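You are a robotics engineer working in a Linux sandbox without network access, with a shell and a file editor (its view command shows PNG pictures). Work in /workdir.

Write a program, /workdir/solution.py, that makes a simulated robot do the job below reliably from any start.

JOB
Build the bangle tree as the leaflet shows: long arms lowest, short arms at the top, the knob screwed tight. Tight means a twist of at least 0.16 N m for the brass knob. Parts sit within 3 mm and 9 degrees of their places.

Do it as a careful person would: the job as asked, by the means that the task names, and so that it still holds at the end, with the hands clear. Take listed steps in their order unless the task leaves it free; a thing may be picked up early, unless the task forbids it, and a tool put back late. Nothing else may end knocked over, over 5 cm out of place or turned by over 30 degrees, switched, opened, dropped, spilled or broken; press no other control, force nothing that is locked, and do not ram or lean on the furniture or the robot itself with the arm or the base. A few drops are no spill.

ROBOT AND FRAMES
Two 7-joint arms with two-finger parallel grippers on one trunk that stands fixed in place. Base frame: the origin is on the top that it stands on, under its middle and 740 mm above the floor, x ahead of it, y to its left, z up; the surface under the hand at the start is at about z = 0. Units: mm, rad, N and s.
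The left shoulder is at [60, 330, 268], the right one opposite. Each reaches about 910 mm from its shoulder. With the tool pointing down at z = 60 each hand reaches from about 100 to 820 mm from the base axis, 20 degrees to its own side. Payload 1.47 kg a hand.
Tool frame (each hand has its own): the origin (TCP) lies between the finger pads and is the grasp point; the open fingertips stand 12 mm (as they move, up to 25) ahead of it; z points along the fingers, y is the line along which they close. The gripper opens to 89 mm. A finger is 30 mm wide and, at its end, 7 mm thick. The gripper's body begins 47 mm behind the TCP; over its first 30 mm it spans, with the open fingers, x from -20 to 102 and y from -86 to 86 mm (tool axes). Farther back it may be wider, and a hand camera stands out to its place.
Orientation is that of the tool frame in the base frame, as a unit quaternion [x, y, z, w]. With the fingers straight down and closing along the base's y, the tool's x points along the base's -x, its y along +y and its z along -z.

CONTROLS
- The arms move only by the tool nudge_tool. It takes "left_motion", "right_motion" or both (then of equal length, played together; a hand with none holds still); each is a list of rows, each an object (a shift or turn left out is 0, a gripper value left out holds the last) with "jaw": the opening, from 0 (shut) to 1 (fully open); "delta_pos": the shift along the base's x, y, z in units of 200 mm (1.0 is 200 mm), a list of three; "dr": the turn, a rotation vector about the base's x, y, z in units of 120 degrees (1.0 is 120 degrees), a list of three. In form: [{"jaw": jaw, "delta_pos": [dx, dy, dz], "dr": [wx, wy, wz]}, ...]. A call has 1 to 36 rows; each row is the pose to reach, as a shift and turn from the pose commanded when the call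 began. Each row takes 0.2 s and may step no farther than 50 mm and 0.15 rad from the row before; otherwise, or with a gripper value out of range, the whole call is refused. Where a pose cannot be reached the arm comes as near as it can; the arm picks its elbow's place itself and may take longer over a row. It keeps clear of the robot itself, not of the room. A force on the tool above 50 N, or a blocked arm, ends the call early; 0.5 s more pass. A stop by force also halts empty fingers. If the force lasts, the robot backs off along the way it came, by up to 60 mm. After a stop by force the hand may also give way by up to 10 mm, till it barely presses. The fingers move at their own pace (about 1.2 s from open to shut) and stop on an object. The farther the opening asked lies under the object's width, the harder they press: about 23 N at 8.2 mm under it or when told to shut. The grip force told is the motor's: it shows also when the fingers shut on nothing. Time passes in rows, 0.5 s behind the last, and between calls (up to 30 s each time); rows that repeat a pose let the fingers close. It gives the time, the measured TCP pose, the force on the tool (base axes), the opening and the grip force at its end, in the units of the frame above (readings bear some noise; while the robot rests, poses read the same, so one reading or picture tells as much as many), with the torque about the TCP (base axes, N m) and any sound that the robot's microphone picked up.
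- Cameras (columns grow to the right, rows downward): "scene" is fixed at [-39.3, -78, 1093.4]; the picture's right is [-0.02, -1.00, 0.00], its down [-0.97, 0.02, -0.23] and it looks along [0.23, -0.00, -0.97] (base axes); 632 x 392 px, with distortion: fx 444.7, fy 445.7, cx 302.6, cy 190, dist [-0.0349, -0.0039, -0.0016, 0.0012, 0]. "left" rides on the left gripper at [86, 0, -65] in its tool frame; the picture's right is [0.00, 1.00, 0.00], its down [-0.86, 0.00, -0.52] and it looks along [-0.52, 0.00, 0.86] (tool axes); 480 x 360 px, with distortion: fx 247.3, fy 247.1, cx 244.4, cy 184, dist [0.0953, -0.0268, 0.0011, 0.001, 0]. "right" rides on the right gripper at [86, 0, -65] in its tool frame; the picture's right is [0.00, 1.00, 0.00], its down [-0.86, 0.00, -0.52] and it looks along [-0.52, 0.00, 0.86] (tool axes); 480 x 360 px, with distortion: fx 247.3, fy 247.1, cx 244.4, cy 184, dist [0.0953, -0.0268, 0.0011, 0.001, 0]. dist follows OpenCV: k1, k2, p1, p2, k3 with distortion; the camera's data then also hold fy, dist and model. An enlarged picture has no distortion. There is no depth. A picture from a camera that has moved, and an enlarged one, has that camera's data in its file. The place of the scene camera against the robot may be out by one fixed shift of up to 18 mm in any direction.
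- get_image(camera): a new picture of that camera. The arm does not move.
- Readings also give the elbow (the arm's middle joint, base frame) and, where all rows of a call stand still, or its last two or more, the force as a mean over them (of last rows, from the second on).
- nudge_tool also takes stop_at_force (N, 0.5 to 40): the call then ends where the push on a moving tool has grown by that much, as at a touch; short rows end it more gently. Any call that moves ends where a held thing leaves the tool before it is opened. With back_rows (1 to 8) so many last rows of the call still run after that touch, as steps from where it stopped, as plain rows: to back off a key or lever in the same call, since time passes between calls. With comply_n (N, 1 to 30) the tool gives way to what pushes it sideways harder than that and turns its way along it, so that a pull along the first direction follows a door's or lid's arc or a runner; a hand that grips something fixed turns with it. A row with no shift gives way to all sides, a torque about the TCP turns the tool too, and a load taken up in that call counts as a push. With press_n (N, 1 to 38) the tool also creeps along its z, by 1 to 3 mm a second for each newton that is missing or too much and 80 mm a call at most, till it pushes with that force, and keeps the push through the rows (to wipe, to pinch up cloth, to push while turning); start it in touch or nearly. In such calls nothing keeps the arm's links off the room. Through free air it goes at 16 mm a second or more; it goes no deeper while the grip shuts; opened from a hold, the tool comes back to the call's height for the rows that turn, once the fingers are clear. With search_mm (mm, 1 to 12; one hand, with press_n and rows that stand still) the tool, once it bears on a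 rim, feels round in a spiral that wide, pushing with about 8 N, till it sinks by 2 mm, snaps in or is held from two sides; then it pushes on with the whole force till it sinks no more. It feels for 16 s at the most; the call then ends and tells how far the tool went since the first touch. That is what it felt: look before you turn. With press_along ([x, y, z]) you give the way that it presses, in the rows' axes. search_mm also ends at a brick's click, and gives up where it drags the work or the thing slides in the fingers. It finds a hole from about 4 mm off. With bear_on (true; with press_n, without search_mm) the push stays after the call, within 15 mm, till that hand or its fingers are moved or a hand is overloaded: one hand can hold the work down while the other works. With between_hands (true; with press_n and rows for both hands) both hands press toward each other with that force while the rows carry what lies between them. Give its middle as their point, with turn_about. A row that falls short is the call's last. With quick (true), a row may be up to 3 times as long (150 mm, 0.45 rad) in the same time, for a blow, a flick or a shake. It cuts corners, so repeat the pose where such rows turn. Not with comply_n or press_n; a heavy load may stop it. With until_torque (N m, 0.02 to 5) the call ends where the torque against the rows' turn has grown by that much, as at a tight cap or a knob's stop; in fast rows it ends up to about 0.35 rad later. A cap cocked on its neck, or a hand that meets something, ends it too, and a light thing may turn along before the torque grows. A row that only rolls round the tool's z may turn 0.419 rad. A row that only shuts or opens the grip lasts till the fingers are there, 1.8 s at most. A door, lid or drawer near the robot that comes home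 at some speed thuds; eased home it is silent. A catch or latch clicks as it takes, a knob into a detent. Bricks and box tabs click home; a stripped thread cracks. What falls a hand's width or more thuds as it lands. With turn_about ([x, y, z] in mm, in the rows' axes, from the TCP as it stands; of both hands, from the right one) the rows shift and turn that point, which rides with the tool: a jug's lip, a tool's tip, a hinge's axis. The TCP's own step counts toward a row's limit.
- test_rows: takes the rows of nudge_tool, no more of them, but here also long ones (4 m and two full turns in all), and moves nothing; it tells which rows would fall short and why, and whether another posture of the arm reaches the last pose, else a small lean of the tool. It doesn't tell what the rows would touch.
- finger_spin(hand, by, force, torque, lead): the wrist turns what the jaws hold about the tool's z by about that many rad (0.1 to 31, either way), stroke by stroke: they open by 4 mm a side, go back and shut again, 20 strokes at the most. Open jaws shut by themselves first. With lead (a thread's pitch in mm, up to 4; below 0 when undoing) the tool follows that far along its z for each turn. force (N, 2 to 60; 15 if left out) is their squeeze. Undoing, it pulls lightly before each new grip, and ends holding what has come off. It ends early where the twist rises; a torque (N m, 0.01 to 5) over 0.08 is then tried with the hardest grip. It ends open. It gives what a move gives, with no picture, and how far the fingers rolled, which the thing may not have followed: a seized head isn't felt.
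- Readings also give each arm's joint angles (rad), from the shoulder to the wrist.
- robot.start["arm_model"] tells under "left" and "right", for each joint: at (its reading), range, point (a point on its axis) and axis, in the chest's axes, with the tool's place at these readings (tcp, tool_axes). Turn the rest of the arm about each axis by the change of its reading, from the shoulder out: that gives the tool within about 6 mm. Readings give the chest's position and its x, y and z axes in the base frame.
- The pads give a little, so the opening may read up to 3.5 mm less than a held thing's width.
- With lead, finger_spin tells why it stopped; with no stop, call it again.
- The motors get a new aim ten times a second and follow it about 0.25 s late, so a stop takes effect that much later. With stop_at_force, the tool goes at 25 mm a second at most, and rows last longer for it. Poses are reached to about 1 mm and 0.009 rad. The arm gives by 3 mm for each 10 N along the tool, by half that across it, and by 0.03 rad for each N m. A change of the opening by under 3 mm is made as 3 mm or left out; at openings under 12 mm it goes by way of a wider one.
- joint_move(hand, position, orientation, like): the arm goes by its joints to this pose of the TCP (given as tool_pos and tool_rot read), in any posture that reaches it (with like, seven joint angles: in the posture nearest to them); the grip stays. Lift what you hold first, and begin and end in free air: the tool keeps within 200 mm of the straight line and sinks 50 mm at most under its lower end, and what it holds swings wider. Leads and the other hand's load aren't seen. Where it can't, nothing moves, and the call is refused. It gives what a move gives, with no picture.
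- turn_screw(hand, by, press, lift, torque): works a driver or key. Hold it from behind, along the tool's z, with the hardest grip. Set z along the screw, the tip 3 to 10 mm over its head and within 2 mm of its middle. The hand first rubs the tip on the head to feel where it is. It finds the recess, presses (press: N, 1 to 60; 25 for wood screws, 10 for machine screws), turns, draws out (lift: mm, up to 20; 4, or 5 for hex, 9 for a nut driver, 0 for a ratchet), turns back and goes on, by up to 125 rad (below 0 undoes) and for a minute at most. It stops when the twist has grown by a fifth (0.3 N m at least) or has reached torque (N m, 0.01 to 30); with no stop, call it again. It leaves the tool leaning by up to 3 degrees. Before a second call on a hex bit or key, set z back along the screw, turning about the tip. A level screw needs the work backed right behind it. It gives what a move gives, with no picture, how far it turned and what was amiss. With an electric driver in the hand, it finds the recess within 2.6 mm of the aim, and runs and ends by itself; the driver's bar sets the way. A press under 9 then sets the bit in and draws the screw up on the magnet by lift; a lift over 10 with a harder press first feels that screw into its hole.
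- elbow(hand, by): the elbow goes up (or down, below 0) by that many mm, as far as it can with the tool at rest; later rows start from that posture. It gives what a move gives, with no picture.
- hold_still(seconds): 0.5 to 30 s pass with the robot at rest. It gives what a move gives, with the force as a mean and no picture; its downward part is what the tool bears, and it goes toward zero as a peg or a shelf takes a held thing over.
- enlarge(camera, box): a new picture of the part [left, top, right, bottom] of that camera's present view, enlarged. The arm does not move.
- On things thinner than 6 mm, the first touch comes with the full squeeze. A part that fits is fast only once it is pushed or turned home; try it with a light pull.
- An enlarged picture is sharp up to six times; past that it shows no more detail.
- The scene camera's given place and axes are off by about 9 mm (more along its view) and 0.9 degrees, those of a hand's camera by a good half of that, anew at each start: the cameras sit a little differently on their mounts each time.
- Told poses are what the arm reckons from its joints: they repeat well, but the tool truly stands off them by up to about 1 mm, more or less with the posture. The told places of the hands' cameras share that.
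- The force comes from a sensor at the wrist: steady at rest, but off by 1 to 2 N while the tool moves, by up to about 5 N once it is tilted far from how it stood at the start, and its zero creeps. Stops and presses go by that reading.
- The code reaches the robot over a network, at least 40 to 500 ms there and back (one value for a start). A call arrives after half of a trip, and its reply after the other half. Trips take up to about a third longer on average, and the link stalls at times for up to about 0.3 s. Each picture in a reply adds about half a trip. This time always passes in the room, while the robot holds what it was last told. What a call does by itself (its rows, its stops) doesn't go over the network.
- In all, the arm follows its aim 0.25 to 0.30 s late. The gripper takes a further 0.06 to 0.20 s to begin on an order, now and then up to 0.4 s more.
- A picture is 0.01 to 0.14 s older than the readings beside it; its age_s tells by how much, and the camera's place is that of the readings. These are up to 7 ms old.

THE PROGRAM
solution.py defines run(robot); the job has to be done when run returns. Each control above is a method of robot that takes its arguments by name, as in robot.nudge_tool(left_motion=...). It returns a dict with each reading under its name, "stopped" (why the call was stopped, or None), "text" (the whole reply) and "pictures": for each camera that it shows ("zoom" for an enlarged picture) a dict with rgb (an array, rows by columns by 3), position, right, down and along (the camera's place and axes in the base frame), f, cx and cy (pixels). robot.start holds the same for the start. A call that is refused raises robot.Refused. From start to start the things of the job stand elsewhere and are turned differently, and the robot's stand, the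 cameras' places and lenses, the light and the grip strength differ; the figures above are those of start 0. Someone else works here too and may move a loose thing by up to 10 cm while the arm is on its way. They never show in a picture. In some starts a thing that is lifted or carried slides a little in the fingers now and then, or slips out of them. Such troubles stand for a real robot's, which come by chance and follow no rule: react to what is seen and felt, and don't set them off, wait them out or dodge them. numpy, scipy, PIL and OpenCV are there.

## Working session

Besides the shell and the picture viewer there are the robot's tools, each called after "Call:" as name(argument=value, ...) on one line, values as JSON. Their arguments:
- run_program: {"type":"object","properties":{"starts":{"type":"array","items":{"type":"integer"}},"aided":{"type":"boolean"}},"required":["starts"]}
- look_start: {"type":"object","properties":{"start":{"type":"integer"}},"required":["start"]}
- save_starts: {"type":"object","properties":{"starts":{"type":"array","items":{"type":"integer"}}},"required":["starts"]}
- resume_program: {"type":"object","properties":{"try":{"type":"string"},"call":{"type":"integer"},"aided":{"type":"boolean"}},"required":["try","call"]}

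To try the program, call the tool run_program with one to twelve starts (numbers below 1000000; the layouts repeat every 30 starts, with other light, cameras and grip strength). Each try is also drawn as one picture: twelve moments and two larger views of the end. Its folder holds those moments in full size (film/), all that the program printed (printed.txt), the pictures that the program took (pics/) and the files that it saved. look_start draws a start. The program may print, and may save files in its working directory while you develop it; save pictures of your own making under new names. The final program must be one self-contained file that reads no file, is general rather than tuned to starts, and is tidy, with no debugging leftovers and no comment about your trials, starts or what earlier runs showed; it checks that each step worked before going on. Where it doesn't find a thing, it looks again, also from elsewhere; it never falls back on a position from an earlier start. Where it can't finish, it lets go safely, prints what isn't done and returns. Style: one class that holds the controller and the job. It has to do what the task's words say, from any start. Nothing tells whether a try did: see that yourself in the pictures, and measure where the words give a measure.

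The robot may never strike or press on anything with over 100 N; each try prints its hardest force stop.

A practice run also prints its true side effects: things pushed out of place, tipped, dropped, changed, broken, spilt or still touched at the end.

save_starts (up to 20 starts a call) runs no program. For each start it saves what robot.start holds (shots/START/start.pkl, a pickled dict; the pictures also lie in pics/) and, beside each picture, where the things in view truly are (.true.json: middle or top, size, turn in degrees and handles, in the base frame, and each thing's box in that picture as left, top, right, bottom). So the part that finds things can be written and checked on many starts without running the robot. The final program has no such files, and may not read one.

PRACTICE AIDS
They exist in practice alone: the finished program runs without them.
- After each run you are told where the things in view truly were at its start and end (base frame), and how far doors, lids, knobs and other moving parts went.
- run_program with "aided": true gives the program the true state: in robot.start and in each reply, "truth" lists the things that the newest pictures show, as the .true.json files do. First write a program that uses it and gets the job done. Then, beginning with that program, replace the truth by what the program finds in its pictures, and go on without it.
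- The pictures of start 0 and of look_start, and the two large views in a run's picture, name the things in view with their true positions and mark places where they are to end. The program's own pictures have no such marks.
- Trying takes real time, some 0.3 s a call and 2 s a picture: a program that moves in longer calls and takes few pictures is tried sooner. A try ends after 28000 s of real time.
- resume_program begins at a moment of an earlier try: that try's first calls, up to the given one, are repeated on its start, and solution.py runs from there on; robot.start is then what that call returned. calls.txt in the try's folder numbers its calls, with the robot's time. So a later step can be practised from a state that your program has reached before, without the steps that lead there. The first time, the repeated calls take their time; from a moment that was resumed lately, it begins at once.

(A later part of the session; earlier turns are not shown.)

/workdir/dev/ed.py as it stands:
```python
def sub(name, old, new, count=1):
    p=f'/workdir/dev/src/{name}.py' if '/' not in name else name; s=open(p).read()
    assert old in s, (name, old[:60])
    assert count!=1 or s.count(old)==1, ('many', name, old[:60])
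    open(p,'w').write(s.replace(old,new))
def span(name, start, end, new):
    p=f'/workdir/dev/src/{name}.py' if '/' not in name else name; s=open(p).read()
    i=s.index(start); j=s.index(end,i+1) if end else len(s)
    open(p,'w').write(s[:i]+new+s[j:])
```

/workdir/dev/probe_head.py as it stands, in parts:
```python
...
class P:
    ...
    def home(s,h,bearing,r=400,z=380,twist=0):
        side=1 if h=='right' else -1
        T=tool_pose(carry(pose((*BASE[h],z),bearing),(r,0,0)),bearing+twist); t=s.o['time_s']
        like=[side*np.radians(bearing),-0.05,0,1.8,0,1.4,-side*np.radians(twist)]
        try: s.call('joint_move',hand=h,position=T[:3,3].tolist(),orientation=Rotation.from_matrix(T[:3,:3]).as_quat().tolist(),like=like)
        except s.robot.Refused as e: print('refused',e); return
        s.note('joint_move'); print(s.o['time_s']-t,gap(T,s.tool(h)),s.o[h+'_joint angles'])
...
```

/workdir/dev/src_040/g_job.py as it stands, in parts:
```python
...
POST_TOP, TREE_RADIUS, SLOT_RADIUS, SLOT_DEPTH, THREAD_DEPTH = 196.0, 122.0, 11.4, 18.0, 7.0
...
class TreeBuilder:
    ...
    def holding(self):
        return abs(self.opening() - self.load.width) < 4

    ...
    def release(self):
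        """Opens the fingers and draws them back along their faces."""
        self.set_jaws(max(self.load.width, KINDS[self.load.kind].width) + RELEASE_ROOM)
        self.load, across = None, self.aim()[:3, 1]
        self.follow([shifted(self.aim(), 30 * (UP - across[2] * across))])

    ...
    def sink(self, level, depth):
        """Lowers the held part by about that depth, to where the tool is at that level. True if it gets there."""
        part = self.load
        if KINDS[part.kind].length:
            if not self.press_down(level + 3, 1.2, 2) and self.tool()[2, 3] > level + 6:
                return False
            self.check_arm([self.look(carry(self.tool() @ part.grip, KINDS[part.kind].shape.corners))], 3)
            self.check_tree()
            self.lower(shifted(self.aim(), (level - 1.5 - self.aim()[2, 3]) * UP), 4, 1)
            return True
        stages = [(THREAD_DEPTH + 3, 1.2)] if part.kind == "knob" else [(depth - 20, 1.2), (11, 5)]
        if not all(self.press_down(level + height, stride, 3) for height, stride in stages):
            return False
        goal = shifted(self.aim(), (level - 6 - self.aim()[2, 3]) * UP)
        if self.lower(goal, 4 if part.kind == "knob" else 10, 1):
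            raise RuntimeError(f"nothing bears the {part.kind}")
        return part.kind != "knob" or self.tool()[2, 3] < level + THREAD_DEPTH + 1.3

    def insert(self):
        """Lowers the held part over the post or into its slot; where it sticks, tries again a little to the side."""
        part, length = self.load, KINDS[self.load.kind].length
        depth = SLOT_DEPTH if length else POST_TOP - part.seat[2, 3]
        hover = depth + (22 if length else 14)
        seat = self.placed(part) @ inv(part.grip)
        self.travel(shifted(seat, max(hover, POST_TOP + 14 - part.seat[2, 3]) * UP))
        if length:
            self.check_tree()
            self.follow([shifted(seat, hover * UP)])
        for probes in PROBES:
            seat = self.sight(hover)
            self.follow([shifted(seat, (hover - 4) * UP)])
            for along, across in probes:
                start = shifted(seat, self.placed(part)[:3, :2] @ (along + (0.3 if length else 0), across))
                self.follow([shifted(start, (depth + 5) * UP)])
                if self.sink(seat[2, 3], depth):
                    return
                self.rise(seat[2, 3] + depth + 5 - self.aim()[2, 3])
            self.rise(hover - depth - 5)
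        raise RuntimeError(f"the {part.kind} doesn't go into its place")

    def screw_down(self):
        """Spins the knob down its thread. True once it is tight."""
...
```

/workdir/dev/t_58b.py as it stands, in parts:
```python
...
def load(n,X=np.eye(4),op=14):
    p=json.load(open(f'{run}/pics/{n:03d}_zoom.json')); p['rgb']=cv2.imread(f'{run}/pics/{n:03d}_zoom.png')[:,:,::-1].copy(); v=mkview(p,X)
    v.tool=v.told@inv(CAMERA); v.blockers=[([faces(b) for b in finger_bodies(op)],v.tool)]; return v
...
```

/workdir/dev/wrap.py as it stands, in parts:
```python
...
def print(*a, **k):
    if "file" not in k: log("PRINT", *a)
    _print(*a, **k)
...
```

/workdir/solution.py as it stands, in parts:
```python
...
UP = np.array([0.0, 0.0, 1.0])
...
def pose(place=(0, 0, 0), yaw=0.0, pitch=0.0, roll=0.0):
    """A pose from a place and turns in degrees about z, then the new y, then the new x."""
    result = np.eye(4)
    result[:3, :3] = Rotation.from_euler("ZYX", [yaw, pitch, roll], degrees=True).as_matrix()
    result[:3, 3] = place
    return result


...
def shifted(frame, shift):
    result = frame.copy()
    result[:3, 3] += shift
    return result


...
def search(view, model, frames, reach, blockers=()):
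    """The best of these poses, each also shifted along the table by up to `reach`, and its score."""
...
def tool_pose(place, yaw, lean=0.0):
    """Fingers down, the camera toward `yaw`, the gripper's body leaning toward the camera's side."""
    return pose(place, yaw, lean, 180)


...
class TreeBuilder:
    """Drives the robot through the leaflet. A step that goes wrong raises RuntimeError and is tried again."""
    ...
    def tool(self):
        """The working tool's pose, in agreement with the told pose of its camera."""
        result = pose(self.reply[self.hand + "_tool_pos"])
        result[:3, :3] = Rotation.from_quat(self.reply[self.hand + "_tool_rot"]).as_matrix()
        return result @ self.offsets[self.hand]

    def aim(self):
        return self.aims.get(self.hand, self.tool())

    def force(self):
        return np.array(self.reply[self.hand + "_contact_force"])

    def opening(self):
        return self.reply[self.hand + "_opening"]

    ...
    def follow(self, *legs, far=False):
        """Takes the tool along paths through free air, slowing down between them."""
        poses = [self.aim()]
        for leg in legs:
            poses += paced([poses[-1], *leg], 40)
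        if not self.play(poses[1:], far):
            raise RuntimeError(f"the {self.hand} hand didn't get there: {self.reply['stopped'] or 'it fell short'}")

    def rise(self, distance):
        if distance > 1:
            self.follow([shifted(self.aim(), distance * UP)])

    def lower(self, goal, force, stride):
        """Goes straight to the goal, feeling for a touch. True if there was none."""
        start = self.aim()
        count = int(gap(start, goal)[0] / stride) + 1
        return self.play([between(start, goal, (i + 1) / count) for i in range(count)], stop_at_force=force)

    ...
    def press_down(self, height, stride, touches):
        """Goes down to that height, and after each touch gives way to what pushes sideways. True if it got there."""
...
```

```bash
cd /workdir; cp solution.py dev/solution_040.py; cat dev/wrap.py | head -70; cat dev/e32.py | sed -n 25,55p; tail -45 runs/036_start40/printed.txt | cut -c1-250; ls runs/036_start40
```

```text
# ======== practice wrapper
import gzip, pickle, time, traceback, os
np.set_printoptions(precision=2, suppress=True, linewidth=200)
LOG = open("log.txt", "w")
def log(*a):
    print(*a, file=LOG, flush=True)
_print = print
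def print(*a, **k):
    if "file" not in k: log("PRINT", *a)
    _print(*a, **k)
def brief(T):
    e = Rotation.from_matrix(T[:3, :3]).as_euler("ZYX", degrees=True)
    return "[%.1f %.1f %.1f|%.1f %.1f %.1f]" % (*T[:3, 3], *e)
def delta(a, b):
    v = to_vector(inv(a) @ b); return "(%.2f %.2f %.2f|%.2f %.2f %.2f)" % (*v[:3], *np.degrees(v[3:]))
def overlay(view, model, T, blockers):
    if not hasattr(view, "im"): view.im = np.ascontiguousarray(view.rgb[:, :, ::-1]).copy()
    P, N = visible_edges(view, model, T, blockers)
    if len(P) < 2: return
    uv, z = project(view, P); o, w = edge_offsets(view, P, N, 1.0)
    for u, oo, ww in zip(uv, o, w):
        c = (0, 255, 0) if ww > 0.2 and abs(oo) < max(1, 0.2 * view.f / z.mean()) else (0, 0, 255)
        cv2.circle(view.im, tuple(int(round(x * 16)) for x in u), 12, c, -1, cv2.LINE_AA, 4)
    cv2.imwrite("v%03d.jpg" % view.number, view.im)
_fit = fit
QUIET = [0]
def fit(views, model, frame, spread, blockers=(), width=1.5):
    r = _fit(views, model, frame, spread, blockers, width)
    if not QUIET[0]:
        name = [k for k in KINDS if KINDS[k].shape.points is model.points]
        log("      fit", [getattr(v, "number", -1) for v in views], name[:1], "share %.2f n %d" % (r.share, r.count), delta(frame, r.frame), brief(r.frame))
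        for v in views:
            if hasattr(v, "number"): overlay(v, model, r.frame, blockers)
    return r
def _quiet(f):
    def g(*a, **k):
        QUIET[0] += 1
        try: return f(*a, **k)
        finally: QUIET[0] -= 1
    return g
spot, calibrate, recognise = _quiet(spot), _quiet(calibrate), _quiet(recognise)
_votes, _identify, _overlap = end_votes, identify, overlap
def end_votes(view, *a):
    r = _votes(view, *a); log("      votes", view.number, r); return r
def overlap(view, kind, frame):
    r = _overlap(view, kind, frame); log("      lie", kind, "%.2f" % r, brief(frame)); return r
def identify(view, kind, guess):
    r = _identify(view, kind, guess)
    log("      identify", view.number, kind, brief(guess), "->", r and (r.kind, brief(r.frame), "%.2f" % r.merit))
    if r and not KINDS[r.kind].askew: overlay(view, KINDS[r.kind].shape, r.frame, ())
    return r
class Dev(TreeBuilder):
    shots = 0; calls = 0
    def call(self, control, **a):
        before = self.aim(); super().call(control, **a); r = self.reply; h = self.hand
        rows = a.get(h + "_motion", [{}])
        if "delta_pos" in rows[-1] and not r["stopped"]:
            want = from_vector(np.r_[0, 0, 0, np.array(rows[-1]["dr"]) * np.radians(120)]) @ before; want[:3, 3] = before[:3, 3] + 200 * np.array(rows[-1]["delta_pos"])
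            far, angle = gap(want, self.tool())
            if far > 2 or angle > 0.015: log("      residual %.1f %.3f" % (far, angle))
        if control == "hold_still": return
        n = len(a.get(h + "_motion", []))
        extra = "|".join(l for l in r["text"].split("\n") if l and not l.startswith(("left_", "right_", "chest", "time_s", "left joints", "right joints"))).split("; the commanded pose")[0]
        log("    t%.1f" % r["time_s"], h[0], control[:5], n, brief(self.tool()), "F", np.round(r[h + "_contact_force"], 1), "M %.2f" % (np.array(r[h + "_moment"]) @ self.tool()[:3, 1]), "o", r[h + "_opening"], "j3 %.1f j7 %.1f e %.0f" % (r[h + "_joint angles"][2], r[h + "_joint angles"][6], r[h + "_elbow"][2]), extra[:300])
    def play(self, poses, *a, **o):
        ok = super().play(poses, *a, **o)
        g = self.tool()[:3, 3] - poses[-1][:3, 3]
        if 0: log("        off", g, "%.2f deg" % np.degrees(gap(self.tool(), poses[-1])[1]))
sub('g_job','model, view = self.foot_model(with_top=True), self.look','model, view = self.foot_model([self.hub()]), self.look')
sub('d_find','''            offsets, weights = edge_offsets(view, points, normals, reach)
''','''            offsets, weights = edge_offsets(view, points, normals, reach / 2)
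''')
sub('d_find','sharp = np.mean((weights > 0.2) & (np.abs(offsets) < reach)) >= 0.5','sharp = np.mean((weights > 0.6 * np.exp(-2 * (offsets / reach) ** 2)) & (np.abs(offsets) < reach)) >= 0.5')
sub('d_find','''def looks_right(view, kind, frame):
    """Whether the picture has the part's colour there and wood around it; a spool's bore is dark, a hub's back is plain."""''','''def looks_right(view, kind, frame, wood):
    """Whether the part's colour is there with that share of wood around it; a spool's bore is dark, a hub's back plain."""''')
sub('d_find','[around].mean() < 0.4:','[around].mean() < wood:')
sub('d_find','looks_right(view, kind, result.frame) else None','looks_right(view, kind, result.frame, 0.15 if share > 0.8 else 0.4) else None')
sub('d_find','merit = seen.share * overlap(view, lie, seen.frame)','merit = seen.share * overlap(view, lie, seen.frame) / (1 + (seen.frame[2, 3] / 5) ** 2)')
sub('g_job','''            raise RuntimeError(f"nothing bears the {part.kind}")
        return True
''','''            raise RuntimeError(f"nothing bears the {part.kind}")
        return part.kind != "knob" or self.tool()[2, 3] < level + THREAD_DEPTH + 1.3
''')
sub('g_job','''            if "torque asked" in (self.reply["stopped"] or ""):
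                return True
        return False
''','''            if "torque asked" in (self.reply["stopped"] or ""):
                return True
            if self.opening() < 20:
                raise RuntimeError("the knob has left the fingers")
        return False
''')
sub('g_job','if self.tool()[2, 3] > goal[2, 3] + 14:','if self.tool()[2, 3] > goal[2, 3] + (14 if height <= 20 else 28):')
sub('g_job','''        guesses = [search(view, about.shape, [levelled(part.frame) @ pose(height * UP, turn) for turn in turns], 6)[0]
                   for height in (-0.5, 1.5)]''','''        guesses = [search(view, about.shape, [levelled(part.frame) @ pose(height * UP, turn) for turn in turns], reach)[0]
                   for height, reach in ((-0.5, 6), (1.5, 6), (0.5, 14))]''')
sub('g_job','self.tries < 16','self.tries < 20')
The tree is built and its knob is tight.
calls.txt
film
film.png
log.txt
pics
printed.txt
solution.py
states
survey.pkl
v015.jpg
v016.jpg
v017.jpg
v018.jpg
v019.jpg
v020.jpg
v021.jpg
v022.jpg
v023.jpg
v024.jpg
v025.jpg
v026.jpg
v027.jpg
v028.jpg
v029.jpg
v030.jpg
v032.jpg
v033.jpg
v034.jpg
v035.jpg
v036.jpg
v037.jpg
v038.jpg
v040.jpg
v041.jpg
v042.jpg
v043.jpg
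v044.jpg
v045.jpg
v046.jpg
v048.jpg
v049.jpg
v050.jpg
v051.jpg
v052.jpg
v053.jpg
v054.jpg
v055.jpg
v057.jpg
v058.jpg
v059.jpg
v060.jpg
v061.jpg
v062.jpg
v063.jpg
v064.jpg
v065.jpg
v066.jpg
v067.jpg
v068.jpg
v069.jpg
v070.jpg
v071.jpg
v072.jpg
v074.jpg
v075.jpg
v076.jpg
v077.jpg
v078.jpg
v079.jpg
v080.jpg
v082.jpg
v083.jpg
v084.jpg
v085.jpg
v086.jpg
v087.jpg
v088.jpg
v090.jpg
v091.jpg
v092.jpg
v093.jpg
v094.jpg
v095.jpg
v096.jpg
v098.jpg
v099.jpg
v100.jpg
v101.jpg
v102.jpg
v103.jpg
v104.jpg
v105.jpg
v106.jpg
v107.jpg
v108.jpg
v109.jpg
v110.jpg
v111.jpg
v112.jpg
v114.jpg
v115.jpg
v116.jpg
v117.jpg
v118.jpg
v119.jpg
v120.jpg
v121.jpg
v123.jpg
v124.jpg
v125.jpg
v126.jpg
v127.jpg
v128.jpg
v129.jpg
v131.jpg
v132.jpg
v133.jpg
v134.jpg
v135.jpg
v136.jpg
v137.jpg
v138.jpg
v140.jpg
v141.jpg
v142.jpg
v143.jpg
v144.jpg
v145.jpg
views.pkl
```

```bash
cd /workdir; python3 - <<'E'
import glob,re
for f in sorted(glob.glob('runs/0[23]*/log.txt')):
    L=open(f).read().split('\n')
    I=[i for i,l in enumerate(L) if re.match(r'\s+t[\d.]+ . finge',l)]
    for i in I:
        if re.match(r'\s+t[\d.]+ . finge',L[i-1]): continue
        j=i-1
        while j>0 and 'fit [' not in L[j]: j-=1
        out=[]
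        for l in L[j+1:i+1]:
            m=re.match(r'\s+t[\d.]+ (.) (\w+) (\d+) \[(\S+) (\S+) (\S+)\|.*F \[(.*?)\].* o (\S+) j3.* e \d+ ?(.*)',l)
            if m: out.append(f"{m[6]}{'*' if 'stopped' in m[9] else ''}({m[7].split()[-1]})"+(' SPIN o'+m[8] if m[2]=='finge' else ''))
        print(f[5:-8],' '.join(out))
print()
for f in sorted(glob.glob('runs/0[34]*/calls.txt')):
    if f[5:8]<'037': continue
    L=[l.split() for l in open(f) if l.strip() and 'test_rows' not in l]
    for i,l in enumerate(L):
        if l[3]=='finger_spin' and L[i-1][3]!='finger_spin':
            j=i
            while L[j][3]!='enlarge': j-=1
            print(f[5:-10],' '.join('%.1f'%(float(L[k][1])-float(L[k-1][1])) for k in range(j+1,i+1)))
E
```

```text
022_start13 230.4(-1.3) 228.4(-1.6) 227.6(-1.6) 214.6(-1.4) 212.3*(-0.3) SPIN o0.0
022_start16 230.2(-0.8) 227.3(-0.7) 227.4(-0.7) 222.7*(-1.) 220.0(-0.1) SPIN o43.6
022_start16 230.2(-0.8) 227.3(-0.7) 227.4(-0.7) 222.7*(-1.) 220.0(-0.1) SPIN o43.6 217.3(0.) SPIN o42.2
022_start16 230.2(-0.8) 227.3(-0.7) 227.4(-0.7) 222.7*(-1.) 220.0(-0.1) SPIN o43.6 217.3(0.) SPIN o42.2 216.5*(-0.2) SPIN o42.2
022_start4 231.6(-0.8) 229.0(-0.8) 228.7(-0.7) 223.5*(-2.) 220.3(0.2) SPIN o42.4
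022_start4 231.6(-0.8) 229.0(-0.8) 228.7(-0.7) 223.5*(-2.) 220.3(0.2) SPIN o42.4 217.2(0.2) SPIN o43.6
022_start4 231.6(-0.8) 229.0(-0.8) 228.7(-0.7) 223.5*(-2.) 220.3(0.2) SPIN o42.4 217.2(0.2) SPIN o43.6 216.8*(0.4) SPIN o42.4
023_start0 233.9(-1.1) 230.4(-0.7) 228.3(-1.) 225.7*(-0.9) 222.4(-0.3) SPIN o42.5
024_start29 229.4(-0.6) 225.9(-0.7) 224.8(-1.) 222.4*(-2.7) 219.1(0.4) SPIN o45.2
027_start16 235.8(-1.2) 230.7(-1.) 227.2(-0.9) 225.7(-0.8) 222.6*(-0.5) 219.7(0.2) SPIN o43.6
027_start18 236.8(-2.2) 232.3(-1.6) 227.7(-1.9) 227.4(-1.8) 223.2*(-3.1) 219.8(-0.9) SPIN o45.6
027_start2 235.7(-0.7) 231.2(-0.6) 227.6(-0.5) 225.9(-0.6) 222.1*(-2.2) 220.4(0.3) SPIN o45.2
027_start4 234.4(-0.2) 229.5(-0.2) 226.2(-0.2) 224.4(0.5) 222.4*(1.6) 219.5(0.5) SPIN o44.5
027_start5 236.8(-1.8) 230.9(-1.9) 227.3(-1.6) 226.1(-1.7) 222.9*(-0.3) 220.7(-0.5) SPIN o43.8
027_start6 236.7(-0.7) 231.6(-0.9) 228.4(-0.7) 226.8(-0.7) 223.0*(0.5) 221.2(0.2) SPIN o43.9
029_start1 236.5(-0.9) 230.3(-1.4) 226.1(-1.1) 222.6*(0.) 220.2(-0.3) SPIN o42.5
029_start11 236.6(-1.) 231.4(-0.9) 226.0(-1.1) 223.2*(0.2) 221.1(-0.2) SPIN o44.8
029_start14 235.6(0.3) 231.0(0.6) 225.9(0.) 222.8*(1.5) 220.1(1.4) SPIN o42.4
029_start15 236.0(-1.1) 231.3(-0.8) 226.4(-0.8) 225.2*(0.2) 221.1(-0.1) SPIN o45.2
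029_start19 235.8(-1.9) 230.9(-2.2) 225.8(-2.2) 225.4*(-0.9) 222.2*(-0.7) SPIN o0.0
029_start19 235.0(-2.2) 230.3(-2.1) 224.8(-2.) 222.4*(-0.8) 220.0(-1.5) SPIN o42.4
031_start10 237.4(-3.2) 231.6(-2.9) 226.7(-3.1) 223.4*(-2.3) 220.3(-2.1) SPIN o45.1
031_start17 236.1(-2.4) 230.4(-1.9) 225.7(-1.9) 223.1*(-1.8) 221.0(-1.4) SPIN o42.3
031_start21 235.9(-1.8) 229.3(-1.8) 225.6(-2.1) 222.5*(-0.7) 219.8(-1.) SPIN o44.5
031_start22 236.2(-1.) 231.1(-0.7) 226.2(-0.4) 222.7*(0.) 220.1(-0.3) SPIN o45.6
031_start23 236.0(-0.9) 230.8(-1.) 226.3(-1.1) 223.0*(0.3) 221.2(0.) SPIN o44.8
031_start24 236.0(-0.6) 231.1(-0.8) 226.4(-0.7) 223.3*(-2.) 221.0(0.4) SPIN o43.7
031_start25 236.1(-0.7) 230.9(-0.4) 225.9(-0.4) 222.6*(0.7) 220.0(0.7) SPIN o45.6
031_start26 235.6(-1.8) 231.0(-1.2) 226.1(-0.9) 224.6*(-0.2) 231.3(-1.5) 231.0(-1.2) 225.8(-1.4) 225.3*(-0.1) 231.0(-1.3) 230.5(-1.4) 226.0(-1.2) 222.8*(-0.1) 220.0(-0.5) SPIN o45.2
031_start27 236.5(-0.5) 231.9(-0.4) 226.3(-0.5) 223.2*(0.9) 219.6(0.5) SPIN o45.3
031_start28 235.7(-2.) 230.7(-1.7) 226.1(-1.5) 222.6*(-0.4) 220.5(-1.2) SPIN o45.6
032_start9 235.8(-1.4) 231.5(-1.3) 226.1(-1.3) 223.2*(-0.4) 220.3(-0.2) SPIN o44.5
034_start33 236.1(-1.) 231.0(-1.2) 225.6(-1.) 222.9*(0.3) 220.7(0.3) SPIN o45.1
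034_start34 235.4(-0.3) 230.7(-0.3) 225.0(0.2) 223.1*(1.5) 220.1(0.8) SPIN o44.4
034_start36 236.5(-0.9) 231.9(-0.8) 226.7(-1.) 223.8*(0.3) 222.0(0.) SPIN o43.6
034_start37 235.8(-0.5) 231.1(-0.1) 226.4(-0.2) 225.2*(0.9) 231.1(-0.5) 230.9(-0.2) 226.4(-0.1) 225.2*(0.9) 231.1(-0.4) 231.0(-0.3) 226.4(-0.1) 222.9*(-3.2) 223.6(0.5) SPIN o43.7
034_start38 235.5(-1.) 230.1(-0.8) 225.6(-1.1) 222.7*(0.3) 221.8(0.) SPIN o44.0
034_start39 236.9(-1.6) 230.8(-1.9) 226.3(-1.7) 223.5*(-0.5) 220.5(-0.9) SPIN o44.5
034_start42 235.9(-0.2) 230.5(0.) 225.8(-0.1) 222.9*(1.1) 219.4(0.7) SPIN o45.1
034_start43 236.8(-0.3) 231.5(-0.1) 225.8(0.) 225.5*(1.1) 231.1(-0.3) 231.4(-0.1) 226.7(-0.3) 225.8*(1.) 231.7(-0.2) 230.9(-0.3) 226.8(-0.1) 223.2*(0.9) 220.8(0.9) SPIN o44.4
034_start46 235.5(-0.9) 229.9(-1.) 225.2(-1.3) 222.4*(0.3) 220.0(-0.1) SPIN o43.7
034_start49 235.6(-1.1) 230.7(-1.4) 225.5(-0.9) 222.3*(-0.7) 219.6(-0.2) SPIN o45.6
034_start50 236.5(-1.7) 232.0(-1.8) 226.7(-1.5) 223.2*(-0.5) 220.7(-0.4) SPIN o44.3
034_start59 236.6(-1.4) 231.3(-1.1) 225.3(-1.2) 223.2*(0.1) 220.4(-0.2) SPIN o43.6
036_start40 236.0(-0.6) 231.3(-0.3) 226.7(-0.6) 223.1*(0.6) 220.0(0.3) SPIN o45.2
036_start50 236.6(-1.4) 231.1(-1.6) 227.0(-1.6) 223.4*(-4.7) 221.3(-0.8) SPIN o43.5
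036_start52 235.7(-1.6) 231.4(-1.5) 226.5(-1.5) 222.9*(-0.3) 220.9(-0.5) SPIN o45.5

037_start30 2.1 1.0 1.8 1.6 63.7
037_start31 2.3 1.2 2.1 2.0 63.0
037_start32 2.5 1.3 2.1 1.9 64.5
037_start35 2.3 1.4 2.1 2.1 65.6
037_start41 2.1 1.0 1.8 1.8 1.0 1.0 1.9 1.7 1.0 1.0 1.6 2.2 65.2
037_start44 2.6 1.5 2.1 2.0 66.9
039_start45 2.1 0.9 1.8 1.7 65.1
039_start47 2.3 1.2 2.0 1.7 63.3
039_start48 2.1 1.0 1.7 1.8 64.6
039_start51 2.1 1.1 1.9 1.9 64.1
039_start53 2.0 1.0 2.0 1.7 66.2
039_start54 1.9 1.0 1.8 1.7 68.1
040_start55 2.1 1.0 1.9 1.4 1.1 1.0 1.9 1.7 1.0 1.4 1.9 2.3 66.1
040_start56 2.4 1.3 1.9 1.8 66.1
040_start57 2.4 1.3 1.9 2.5 64.4
040_start58 2.1 1.0 1.7 1.6 0.9 1.2 1.7 1.8 19.3
040_start58 2.0 1.0 1.8 1.9 66.1
040_start69 2.1 0.9 1.5 1.7 65.5
040_start84 2.9 1.1 1.7 1.9 67.2
```

```bash
cd /workdir; cat > dev/x_base.py <<'E'


np.set_printoptions(precision=2, suppress=True, linewidth=200)
def make(robot, hand):
    b = TreeBuilder(Record(Refused=robot.Refused, start={"pictures": {"left": None, "right": None}}))
    b.robot, b.reply, b.hand = robot, robot.start, hand
    b.load = Record(kind="knob", width=b.opening())
    return b
def state(b, home, note):
    T = b.tool(); d = home[:3, :3].T @ (T[:3, 3] - home[:3, 3])
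    print(note, "xy", d[:2], "h %.2f" % (15 - d[2]), "F", home[:3, :3].T @ b.force(), "M", np.round(home[:3, :3].T @ b.reply[b.hand + "_moment"], 3), "o", b.opening(), (b.reply["stopped"] or "")[:50])
E
cat > dev/x1.py <<'E'
def run(robot):
    b = make(robot, "right"); home = b.tool(); level = home[2, 3] - 15
    print(home, robot.start["text"][:900])
    for x, y in [(0, 0), (0.45, 0), (0.9, 0), (1.35, 0), (1.8, 0), (0, 0), (0.9, 0.9), (0.9, -0.9), (0, 0.9), (0, -0.9), (-0.45, 0), (-0.9, 0), (-1.8, 0), (2.7, 0), (0.9, 0)]:
        b.follow([shifted(home, home[:3, :2] @ (x, y))]); state(b, home, f"-- {x} {y}")
        ok = b.press_down(level + 10, 1.2, 3); state(b, home, f"   down {ok}")
        if ok:
            ok = b.lower(shifted(b.aim(), (level - 6 - b.aim()[2, 3]) * UP), 4, 1); state(b, home, f"   lower {ok}")
        b.rise(level + 15 - b.aim()[2, 3])
    robot.enlarge(camera="right", box=[140, 60, 340, 210])
E
cat dev/src/*.py dev/x_base.py dev/x1.py > solution.py
```

```text
(no output)
```

Call:
resume_program(try="040_start58", call=1179)

```text
start 58: the program ran to its end; ended at 1357 s after 121 calls; force stops 0; side effects: tree knob is still touched; picture: runs/041_start58/film.png
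truly, at the start (base frame, mm): marble foot middle [276.0, -40.0, 98.0], turned -26.0 degrees; pin dish middle [330.0, -320.0, 20.0], turned 180.0 degrees; pale hub middle [91.0, -224.0, 11.0], turned -153.0 degrees; long arm middle [403.0, 115.0, 14.0], turned 0.0 degrees; long arm middle [371.0, 159.0, 14.0], turned -2.0 degrees; long arm middle [403.0, 206.0, 14.0], turned -1.0 degrees; long arm middle [433.0, 241.0, 14.0], turned -3.0 degrees; spool middle [449.0, 58.0, 16.0], turned 60.0 degrees; dark hub middle [434.0, -67.0, 11.0], turned -111.0 degrees; medium arm middle [320.0, 271.0, 14.0], turned 177.0 degrees; medium arm middle [547.0, 324.0, 14.0], turned 75.0 degrees; medium arm middle [284.0, 96.0, 14.0], turned 15.0 degrees; medium arm middle [178.0, 105.0, 14.0], turned 30.0 degrees; spool middle [544.0, -325.0, 16.0], turned 91.0 degrees; pale hub middle [297.0, -431.0, 11.0], turned 4.0 degrees; short arm middle [150.0, 170.0, 14.0], turned -9.0 degrees
truly, at the end (base frame, mm): marble foot middle [274.0, -41.0, 98.0], turned -26.0 degrees; pin dish middle [274.0, -42.0, 36.0], turned -146.0 degrees; pale hub middle [275.0, -41.0, 175.0], turned 154.0 degrees; long arm middle [304.0, 15.0, 73.0], turned 63.0 degrees; long arm middle [331.0, -70.0, 73.0], turned -27.0 degrees; long arm middle [219.0, -13.0, 73.0], turned 153.0 degrees; long arm middle [246.0, -98.0, 73.0], turned -117.0 degrees; spool middle [274.0, -41.0, 94.0], turned 130.0 degrees; dark hub middle [274.0, -41.0, 121.0], turned 110.0 degrees; medium arm middle [223.0, -59.0, 127.0], turned -160.0 degrees; medium arm middle [292.0, -92.0, 127.0], turned -70.0 degrees; medium arm middle [256.0, 9.0, 127.0], turned 110.0 degrees; medium arm middle [324.0, -23.0, 127.0], turned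 20.0 degrees; spool middle [275.0, -41.0, 148.0], turned 172.0 degrees; pale hub middle [275.0, -41.0, 67.0], turned 63.0 degrees; short arm middle [295.0, -2.0, 181.0], turned 64.0 degrees
n row 4 (right hand): the force on the to
-- 0.9 -0.9 xy [ 0.92 -0.54] h 14.60 F [-0.5   0.26  1.7 ] M [0.05 0.09 0.01] o 28.4 
   down True xy [ 0.57 -1.07] h 10.10 F [-0.22  0.35  1.4 ] M [0.06 0.04 0.01] o 28.4 
   lower False xy [ 1.01 -1.45] h 9.50 F [-0.66  0.42  0.5 ] M [0.07 0.08 0.01] o 28.4 stopped in row 4 (right hand): the force on the to
-- 0 0.9 xy [-0.18  1.2 ] h 14.50 F [0.   0.32 1.7 ] M [ 0.06  0.02 -0.  ] o 28.4 
   down True xy [-0.21  0.99] h 9.90 F [-0.15  0.16  1.6 ] M [0.03 0.03 0.01] o 28.4 
   lower False xy [-0.05  0.84] h 9.50 F [-0.19  0.25  0.2 ] M [0.04 0.02 0.01] o 28.4 stopped in row 4 (right hand): the force on the to
-- 0 -0.9 xy [-0.06 -0.44] h 14.60 F [0.  0.  1.8] M [0.03 0.02 0.01] o 28.4 
   down True xy [ 0.26 -0.43] h 10.10 F [-0.28  0.23  1.4 ] M [0.04 0.05 0.01] o 28.4 
   lower False xy [ 0.48 -0.46] h 9.50 F [-0.38  0.19  0.1 ] M [0.04 0.05 0.01] o 28.4 stopped in row 5 (right hand): the force on the to
-- -0.45 0 xy [ 0.03 -0.41] h 14.90 F [0.   0.32 1.6 ] M [ 0.06  0.02 -0.  ] o 28.4 
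   down True xy [-0.82 -0.68] h 9.70 F [-0.22  0.04  1.9 ] M [0.01 0.04 0.01] o 28.4 
   lower False xy [-1.44 -0.67] h 6.50 F [-1.57  0.65  4.9 ] M [0.07 0.02 0.01] o 28.4 stopped in row 5 (right hand): the force on the to
-- -0.9 0 xy [-0.44  0.7 ] h 15.70 F [-0.15  0.48  1.5 ] M [0.08 0.04 0.01] o 28.4 
   down True xy [-0.62  0.65] h 10.60 F [-0.28  0.54  1.6 ] M [0.08 0.05 0.01] o 28.4 
   lower False xy [-0.4   0.62] h 9.40 F [-0.28  0.54  0.2 ] M [0.09 0.05 0.01] o 28.4 stopped in row 5 (right hand): the force on the to
-- -1.8 0 xy [-1.64  0.2 ] h 14.40 F [-0.28  0.54  1.5 ] M [0.1  0.06 0.02] o 28.4 
   down True xy [-1.1  -0.14] h 10.10 F [0.01 0.64 1.6 ] M [0.11 0.01 0.01] o 28.4 
   lower False xy [-1.51 -0.48] h 6.50 F [-0.32 -2.21  0.51] M [-0.08  0.07  0.01] o 28.4 stopped in row 6 (right hand): the force on the to
-- 2.7 0 xy [ 2.78 -0.14] h 14.90 F [-0.28  0.54  1.7 ] M [0.09 0.05 0.01] o 28.4 
   down True xy [2.73 0.06] h 10.60 F [-0.31  0.32  1.5 ] M [0.06 0.07 0.01] o 28.4 
   lower False xy [ 2.89 -0.1 ] h 9.70 F [-0.63  0.32  0.1 ] M [0.03 0.07 0.01] o 28.4 stopped in row 4 (right hand): the force on the to
-- 0.9 0 xy [ 0.66 -0.1 ] h 14.40 F [-0.44  0.39  1.8 ] M [0.07 0.07 0.02] o 28.4 
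   down True xy [0.74 0.36] h 10.40 F [-0.15  0.48  1.5 ] M [0.08 0.04 0.01] o 28.4 
   lower False xy [0.93 0.1 ] h 9.30 F [-0.19  0.57  0.1 ] M [0.09 0.02 0.01] o 28.4 stopped in row 5 (right hand): the force on the to
```

```bash
cd /workdir; cut -c1-150 runs/041_start58/printed.txt
```

```text
[[  0.95   0.31  -0.   277.4 ]
 [  0.31  -0.95   0.   -40.2 ]
 [ -0.    -0.    -1.   231.1 ]
 [  0.     0.     0.     1.  ]] time_s: 1275.8
left_tool_pos: [31.5, 658.4, 399.5]
left_tool_rot: [0.674, 0.738, 0.001, 0.001]
left_contact_force: [-0.1, 1.3, 0.7]
left_moment: [-0.18, -0.03, 0.01]
left_opening: 17.2
left_finger_force: 0.1
left_joint angles: [-1.7, -0.466, 0.03, 1.991, 0.014, 1.618, -0.012]
left_elbow: [71.8, 246.2, 553.0]
right_tool_pos: [277.4, -40.2, 231.1]
right_tool_rot: [0.987, 0.158, -0.001, -0.001]
right_contact_force: [-0.2, -0.3, -1.6]
right_moment: [0.06, -0.04, -0.01]
right_opening: 28.4
right_finger_force: 27.6
right_joint angles: [0.859, -0.363, 0.061, 2.395, 0.026, 1.112, 0.588]
right_elbow: [21.0, -370.0, 561.0]
right joints allow a turn about the tool's z of: [2.618, -4.712]
chest position: [-0.1, 0.1, 268.0]
chest axes: [[1.0, 0.0, 0.0], [0.0, 1.0, 0.0], [0.0, 0.0, 1.0]]
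-- 0 0 xy [-0.1  -0.03] h 15.10 F [-0.31  0.01  1.7 ] M [0.02 0.06 0.01] o 28.4 
   down True xy [ 0.23 -0.02] h 10.30 F [-0.06  0.19  1.7 ] M [ 0.04  0.03 -0.  ] o 28.4 
   lower False xy [ 0.07 -0.18] h 9.30 F [-0.19  0.25  0.2 ] M [ 0.05  0.04 -0.  ] o 28.4 stopped in row 4 (right hand): the force on the to
-- 0.45 0 xy [-0.19  0.25] h 15.00 F [-0.19  0.26  2.  ] M [0.05 0.05 0.01] o 28.4 
   down True xy [-0.06 -0.12] h 10.20 F [-0.31  0.    1.5 ] M [ 0.03  0.06 -0.  ] o 28.4 
   lower False xy [0.26 0.2 ] h 9.20 F [0.  0.  0.3] M [0.02 0.02 0.01] o 28.4 stopped in row 4 (right hand): the force on the to
-- 0.9 0 xy [ 0.73 -0.6 ] h 14.80 F [-0.19  0.26  1.6 ] M [0.05 0.04 0.01] o 28.4 
   down True xy [ 0.64 -0.62] h 9.90 F [-0.28  0.23  1.9 ] M [0.04 0.06 0.01] o 28.4 
   lower False xy [ 0.67 -0.72] h 9.40 F [-0.35  0.41  0.4 ] M [0.06 0.05 0.01] o 28.4 stopped in row 4 (right hand): the force on the to
-- 1.35 0 xy [1.74 0.78] h 14.20 F [-0.37  0.51  1.8 ] M [0.08 0.07 0.01] o 28.4 
   down True xy [1.81 0.92] h 10.51 F [-0.25  0.45  1.7 ] M [ 0.09  0.05 -0.  ] o 28.4 
   lower False xy [2.19 0.73] h 9.41 F [-0.38  0.19  0.  ] M [0.04 0.04 0.01] o 28.4 stopped in row 5 (right hand): the force on the to
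-- 1.8 0 xy [ 1.71 -0.39] h 14.90 F [-0.63  0.01  1.6 ] M [0.02 0.1  0.01] o 28.4 
   down True xy [ 2.   -0.28] h 9.90 F [0.  0.  1.6] M [ 0.02  0.03 -0.  ] o 28.4 
   lower False xy [ 1.87 -0.22] h 9.40 F [-0.12  0.38  0.3 ] M [ 0.07  0.01 -0.  ] o 28.4 stopped in row 4 (right hand): the force on the to
-- 0 0 xy [ 0.16 -0.16] h 14.70 F [-0.25  0.13  2.  ] M [0.03 0.06 0.01] o 28.4 
   down True xy [-0.09 -0.02] h 10.00 F [-0.16  0.16  1.4 ] M [ 0.03  0.03 -0.  ] o 28.4 
   lower False xy [ 0.04 -0.08] h 9.50 F [-0.44  0.07  0.2 ] M [0.01 0.07 0.01] o 28.4 stopped in row 4 (right hand): the force on the to
-- 0.9 0.9 xy [0.76 0.57] h 14.70 F [-0.19  0.26  1.6 ] M [0.06 0.05 0.01] o 28.4 
   down True xy [1.02 0.77] h 9.60 F [-0.31  0.    1.4 ] M [ 0.01  0.06 -0.  ] o 28.4 
   lower False xy [1.28 0.64] h 9.30 F [-0.35  0.1   0.4 ] M [0.03 0.05 0.01] o 28.4 stopped in row 4 (right hand): the force on the to
-- 0.9 -0.9 xy [ 0.92 -0.54] h 14.60 F [-0.5   0.26  1.7 ] M [0.05 0.09 0.01] o 28.4 
   down True xy [ 0.57 -1.07] h 10.10 F [-0.22  0.35  1.4 ] M [0.06 0.04 0.01] o 28.4 
   lower False xy [ 1.01 -1.45] h 9.50 F [-0.66  0.42  0.5 ] M [0.07 0.08 0.01] o 28.4 stopped in row 4 (right hand): the force on the to
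-- 0 0.9 xy [-0.18  1.2 ] h 14.50 F [0.   0.32 1.7 ] M [ 0.06  0.02 -0.  ] o 28.4 
   down True xy [-0.21  0.99] h 9.90 F [-0.15  0.16  1.6 ] M [0.03 0.03 0.01] o 28.4 
   lower False xy [-0.05  0.84] h 9.50 F [-0.19  0.25  0.2 ] M [0.04 0.02 0.01] o 28.4 stopped in row 4 (right hand): the force on the to
-- 0 -0.9 xy [-0.06 -0.44] h 14.60 F [0.  0.  1.8] M [0.03 0.02 0.01] o 28.4 
   down True xy [ 0.26 -0.43] h 10.10 F [-0.28  0.23  1.4 ] M [0.04 0.05 0.01] o 28.4 
   lower False xy [ 0.48 -0.46] h 9.50 F [-0.38  0.19  0.1 ] M [0.04 0.05 0.01] o 28.4 stopped in row 5 (right hand): the force on the to
-- -0.45 0 xy [ 0.03 -0.41] h 14.90 F [0.   0.32 1.6 ] M [ 0.06  0.02 -0.  ] o 28.4 
   down True xy [-0.82 -0.68] h 9.70 F [-0.22  0.04  1.9 ] M [0.01 0.04 0.01] o 28.4 
   lower False xy [-1.44 -0.67] h 6.50 F [-1.57  0.65  4.9 ] M [0.07 0.02 0.01] o 28.4 stopped in row 5 (right hand): the force on the to
-- -0.9 0 xy [-0.44  0.7 ] h 15.70 F [-0.15  0.48  1.5 ] M [0.08 0.04 0.01] o 28.4 
   down True xy [-0.62  0.65] h 10.60 F [-0.28  0.54  1.6 ] M [0.08 0.05 0.01] o 28.4 
   lower False xy [-0.4   0.62] h 9.40 F [-0.28  0.54  0.2 ] M [0.09 0.05 0.01] o 28.4 stopped in row 5 (right hand): the force on the to
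-- -1.8 0 xy [-1.64  0.2 ] h 14.40 F [-0.28  0.54  1.5 ] M [0.1  0.06 0.02] o 28.4 
   down True xy [-1.1  -0.14] h 10.10 F [0.01 0.64 1.6 ] M [0.11 0.01 0.01] o 28.4 
   lower False xy [-1.51 -0.48] h 6.50 F [-0.32 -2.21  0.51] M [-0.08  0.07  0.01] o 28.4 stopped in row 6 (right hand): the force on the to
-- 2.7 0 xy [ 2.78 -0.14] h 14.90 F [-0.28  0.54  1.7 ] M [0.09 0.05 0.01] o 28.4 
   down True xy [2.73 0.06] h 10.60 F [-0.31  0.32  1.5 ] M [0.06 0.07 0.01] o 28.4 
   lower False xy [ 2.89 -0.1 ] h 9.70 F [-0.63  0.32  0.1 ] M [0.03 0.07 0.01] o 28.4 stopped in row 4 (right hand): the force on the to
-- 0.9 0 xy [ 0.66 -0.1 ] h 14.40 F [-0.44  0.39  1.8 ] M [0.07 0.07 0.02] o 28.4 
   down True xy [0.74 0.36] h 10.40 F [-0.15  0.48  1.5 ] M [0.08 0.04 0.01] o 28.4 
   lower False xy [0.93 0.1 ] h 9.30 F [-0.19  0.57  0.1 ] M [0.09 0.02 0.01] o 28.4 stopped in row 5 (right hand): the force on the to
```

```bash
cd /workdir; cp dev/solution_040.py solution.py; python3 - <<'E'
import glob,re,numpy as np
np.set_printoptions(precision=2,suppress=True)
D=[]
for f in sorted(glob.glob('runs/0[23]*/log.txt')):
    if f[5:8]<'029': continue
    L=open(f).read().split('\n')
    I=[i for i,l in enumerate(L) if re.match(r'\s+t[\d.]+ . finge',l)]
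    P=lambda l:np.array(list(map(float,re.findall(r'\[(\S+) (\S+) (\S+)\|(\S+) (\S+) (\S+)\]',l)[-1])))
    for i in I:
        if re.match(r'\s+t[\d.]+ . finge',L[i-1]) or ' o 0.0' in L[i]: continue
        j=i-1
        while j>0 and 'fit [' not in L[j]: j-=1
        hub=P(L[j]); k=j-1; K=[]
        while 'fit [' in L[k]: K.append((float(re.search(r'share (\S+)',L[k])[1]),P(L[k]))); k-=1
        while not re.match(r'\s+t[\d.]+',L[k]): k-=1
        tool=P(L[k]); knob=max(K,key=lambda a:a[0])[1]
        seat=hub[:3]+(0,0,22)+tool[:3]-knob[:3]
        end=P(L[i-1]); a=np.radians(tool[3]); R=np.array([[np.cos(a),np.sin(a),0],[np.sin(a),-np.cos(a),0],[0,0,1]])
        d=R@(end[:3]-seat); g=R@(knob[:3]-tool[:3]); e=R@(P(L[i])[:3]-seat)
        n=sum('stopped' in l for l in L[j:i])
        D.append(np.r_[d,g,hub[2]-164,end[2]]); print(f[5:-8],n,'in-hole - seat',d,'grip',g,'hub z %.1f'%hub[2],'after spin',e)
D=np.array(D); D=D[D[:,2]<8.2]; print(D.mean(0),D.std(0)); print(np.corrcoef(D.T)); print(np.polyfit(D[:,2],D[:,0],1))
E
```

```text
029_start1 1 in-hole - seat [-0.07 -0.12  6.8 ] grip [  0.56   0.65 -29.8 ] hub z 164.0 after spin [-0.24  0.97  4.4 ]
029_start11 1 in-hole - seat [-0.12 -0.77  6.8 ] grip [  0.28   0.51 -30.9 ] hub z 163.5 after spin [0.46 0.39 4.7 ]
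029_start14 1 in-hole - seat [-0.5   0.11  7.6 ] grip [  0.41   0.59 -28.9 ] hub z 164.3 after spin [ 1.48 -0.93  4.9 ]
029_start15 1 in-hole - seat [-0.18 -0.13  8.9 ] grip [ -1.13   0.72 -30.6 ] hub z 163.7 after spin [0.51 0.59 4.8 ]
029_start19 1 in-hole - seat [-0.69 -0.13  7.3 ] grip [ -0.1   0.1 -28.3] hub z 164.8 after spin [-1.56 -3.08  4.9 ]
031_start10 1 in-hole - seat [1.01 0.47 6.3 ] grip [ -0.04   0.92 -30.3 ] hub z 164.8 after spin [0.58 1.71 3.2 ]
031_start17 1 in-hole - seat [ 0.14 -0.17  6.3 ] grip [  0.53   0.34 -30.7 ] hub z 164.1 after spin [0.29 0.48 4.2 ]
031_start21 1 in-hole - seat [0.35 0.61 7.7 ] grip [  0.52   0.76 -28.9 ] hub z 163.9 after spin [2.27 0.41 5.  ]
031_start22 1 in-hole - seat [-0.56 -0.17  6.9 ] grip [ -0.8   -0.32 -29.1 ] hub z 164.7 after spin [ 0.35 -1.11  4.3 ]
031_start23 1 in-hole - seat [ 0.05 -1.    6.9 ] grip [  1.21  -0.24 -29.7 ] hub z 164.4 after spin [ 1.34 -0.84  5.1 ]
031_start24 1 in-hole - seat [-0.09 -0.05  7.9 ] grip [  0.76   0.07 -28.8 ] hub z 164.6 after spin [1.   0.66 5.6 ]
031_start25 1 in-hole - seat [ 0.22 -0.67  7.6 ] grip [ -0.59   0.51 -29.2 ] hub z 163.8 after spin [ 0.01 -1.82  5.  ]
031_start26 3 in-hole - seat [-1.01 -1.19  7.4 ] grip [ -0.26  -0.25 -29.1 ] hub z 164.3 after spin [-1.56 -1.58  4.6 ]
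031_start27 1 in-hole - seat [-0.17 -0.14  7.5 ] grip [ -0.33   0.48 -29.  ] hub z 164.7 after spin [ 0.7  -0.64  3.9 ]
031_start28 1 in-hole - seat [ 0.81 -0.14  6.4 ] grip [  0.65   0.65 -30.7 ] hub z 163.5 after spin [ 1.06 -0.82  4.3 ]
032_start9 1 in-hole - seat [0.2 0.7 7. ] grip [ -0.1   0.5 -29.9] hub z 164.3 after spin [-0.01  2.    4.1 ]
034_start33 1 in-hole - seat [-0.15 -0.65  7.3 ] grip [ -0.1   -0.02 -29.3 ] hub z 164.3 after spin [ 2.76 -0.77  5.1 ]
034_start34 1 in-hole - seat [-0.18 -0.76  7.8 ] grip [  0.09  -0.63 -29.1 ] hub z 164.2 after spin [1.43 0.49 4.8 ]
034_start36 1 in-hole - seat [ 0.6  -1.19  6.4 ] grip [  1.24  -0.01 -30.6 ] hub z 164.8 after spin [0.23 0.77 4.6 ]
034_start37 3 in-hole - seat [-0.29 -0.27  6.7 ] grip [  0.36   0.06 -29.4 ] hub z 164.8 after spin [-0.74 -1.11  7.4 ]
034_start38 1 in-hole - seat [0.01 0.64 7.  ] grip [  0.15   1.12 -29.8 ] hub z 163.9 after spin [1.2  1.56 6.1 ]
034_start39 1 in-hole - seat [-0.05 -0.22  7.3 ] grip [ -0.33  -0.25 -29.8 ] hub z 164.4 after spin [-0.06 -2.64  4.3 ]
034_start42 1 in-hole - seat [ 0.71 -0.28  7.3 ] grip [  0.35  -0.07 -29.2 ] hub z 164.4 after spin [ 1.77 -0.05  3.8 ]
034_start43 3 in-hole - seat [-1.06 -1.03  6.9 ] grip [ -0.54   0.28 -30.4 ] hub z 163.9 after spin [ 0.93 -1.03  4.5 ]
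034_start46 1 in-hole - seat [ 0.  -1.1  7.3] grip [  0.33   0.27 -29.3 ] hub z 163.8 after spin [ 2.12 -0.99  4.9 ]
034_start49 1 in-hole - seat [-0.61  0.34  6.  ] grip [ -0.01   0.58 -30.  ] hub z 164.3 after spin [0.69 2.02 3.3 ]
034_start50 1 in-hole - seat [-0.92 -0.68  6.9 ] grip [ -0.62  -0.15 -30.3 ] hub z 164.0 after spin [ 0.68 -1.56  4.4 ]
034_start59 1 in-hole - seat [ 0.19 -0.12  6.9 ] grip [  0.15   0.33 -30.4 ] hub z 163.9 after spin [ 1.79 -1.02  4.1 ]
036_start40 1 in-hole - seat [1.   0.09 6.9 ] grip [  0.1   0.4 -30.4] hub z 163.8 after spin [ 1.5  -0.32  3.8 ]
036_start50 1 in-hole - seat [0.12 0.16 7.4 ] grip [ -0.     0.64 -30.1 ] hub z 163.9 after spin [ 1.1  -0.87  5.3 ]
036_start52 1 in-hole - seat [ 0.47 -0.96  6.9 ] grip [ -0.35  -0.53 -29.9 ] hub z 164.1 after spin [ 0.82 -1.57  4.9 ]
[ -0.02  -0.29   7.05   0.12   0.24 -29.71   0.21 222.96] [0.54 0.55 0.47 0.49 0.42 0.67 0.38 0.35]
[[ 1.    0.27 -0.19  0.41  0.27 -0.33 -0.13  0.22]
 [ 0.27  1.   -0.06 -0.01  0.66  0.06  0.06 -0.13]
 [-0.19 -0.06  1.   -0.15 -0.21  0.73  0.   -0.05]
 [ 0.41 -0.01 -0.15  1.    0.14 -0.14  0.03  0.1 ]
 [ 0.27  0.66 -0.21  0.14  1.   -0.24 -0.33 -0.18]
 [-0.33  0.06  0.73 -0.14 -0.24  1.    0.45 -0.44]
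 [-0.13  0.06  0.    0.03 -0.33  0.45  1.    0.22]
 [ 0.22 -0.13 -0.05  0.1  -0.18 -0.44  0.22  1.  ]]
[-0.22  1.54]
```

```bash
cd /workdir; python3 - <<'E'
name='/workdir/dev/src/g_job.py'; s=open(name).read()
def sub(old,new):
    global s
    assert s.count(old)==1,old; s=s.replace(old,new)
sub('''stages = [(THREAD_DEPTH + 3, 1.2)] if''','''stages = [(depth + 2, 1.2)] if''')
sub('''self.tool()[2, 3] < level + THREAD_DEPTH + 1.3
''','''self.tool()[2, 3] < level + (THREAD_DEPTH + depth) / 2

    def feel_stud(self, seat, depth):
        """Sets the held knob on the stud's tip, beside its hole. Returns the tool's pose at the seat, as felt."""
        beside = shifted(seat, depth * UP + 7 * seat[:3, 1])
        self.follow([shifted(beside, 5 * UP)])
        if self.lower(shifted(beside, -6 * UP), 4, 1) or abs(self.tool()[2, 3] - beside[2, 3]) > 4:
            raise RuntimeError("the knob doesn't meet the stud's tip")
        seat = shifted(seat, (self.tool()[2, 3] - beside[2, 3]) * UP)
        self.rise(5)
        return seat
''')
sub('''            self.follow([shifted(seat, (hover - 4) * UP)])
''','''            self.follow([shifted(seat, (hover - 4) * UP)])
            if part.kind == "knob":
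                seat = self.feel_stud(seat, depth)
''')
open(name,'w').write(s)
E
cat > dev/x2.py <<'E'
def run(robot):
    b = make(robot, "right"); home = b.tool(); seat = shifted(home, -13.6 * UP)
    b.load.seat, b.load.grip = pose(186 * UP), inv(tool_pose((0, 0, 30), 0))
    b.foot = Record(frame=seat @ b.load.grip @ pose(-186 * UP))
    b.sight = lambda hover: (b.follow([shifted(seat, hover * UP)]), seat)[1]
    b.travel = lambda goal: b.follow([goal])
    call = b.call
    def logged(control, **a):
        call(control, **a); state(b, home, control[:6])
    b.call = logged
    b.insert()
    robot.enlarge(camera="right", box=[140, 60, 340, 210])
    print("tight", b.holding() and b.screw_down())
    b.release()
    robot.enlarge(camera="right", box=[140, 60, 340, 210])
E
cat dev/src/*.py dev/x_base.py dev/x2.py > solution.py
```

```text
(no output)
```

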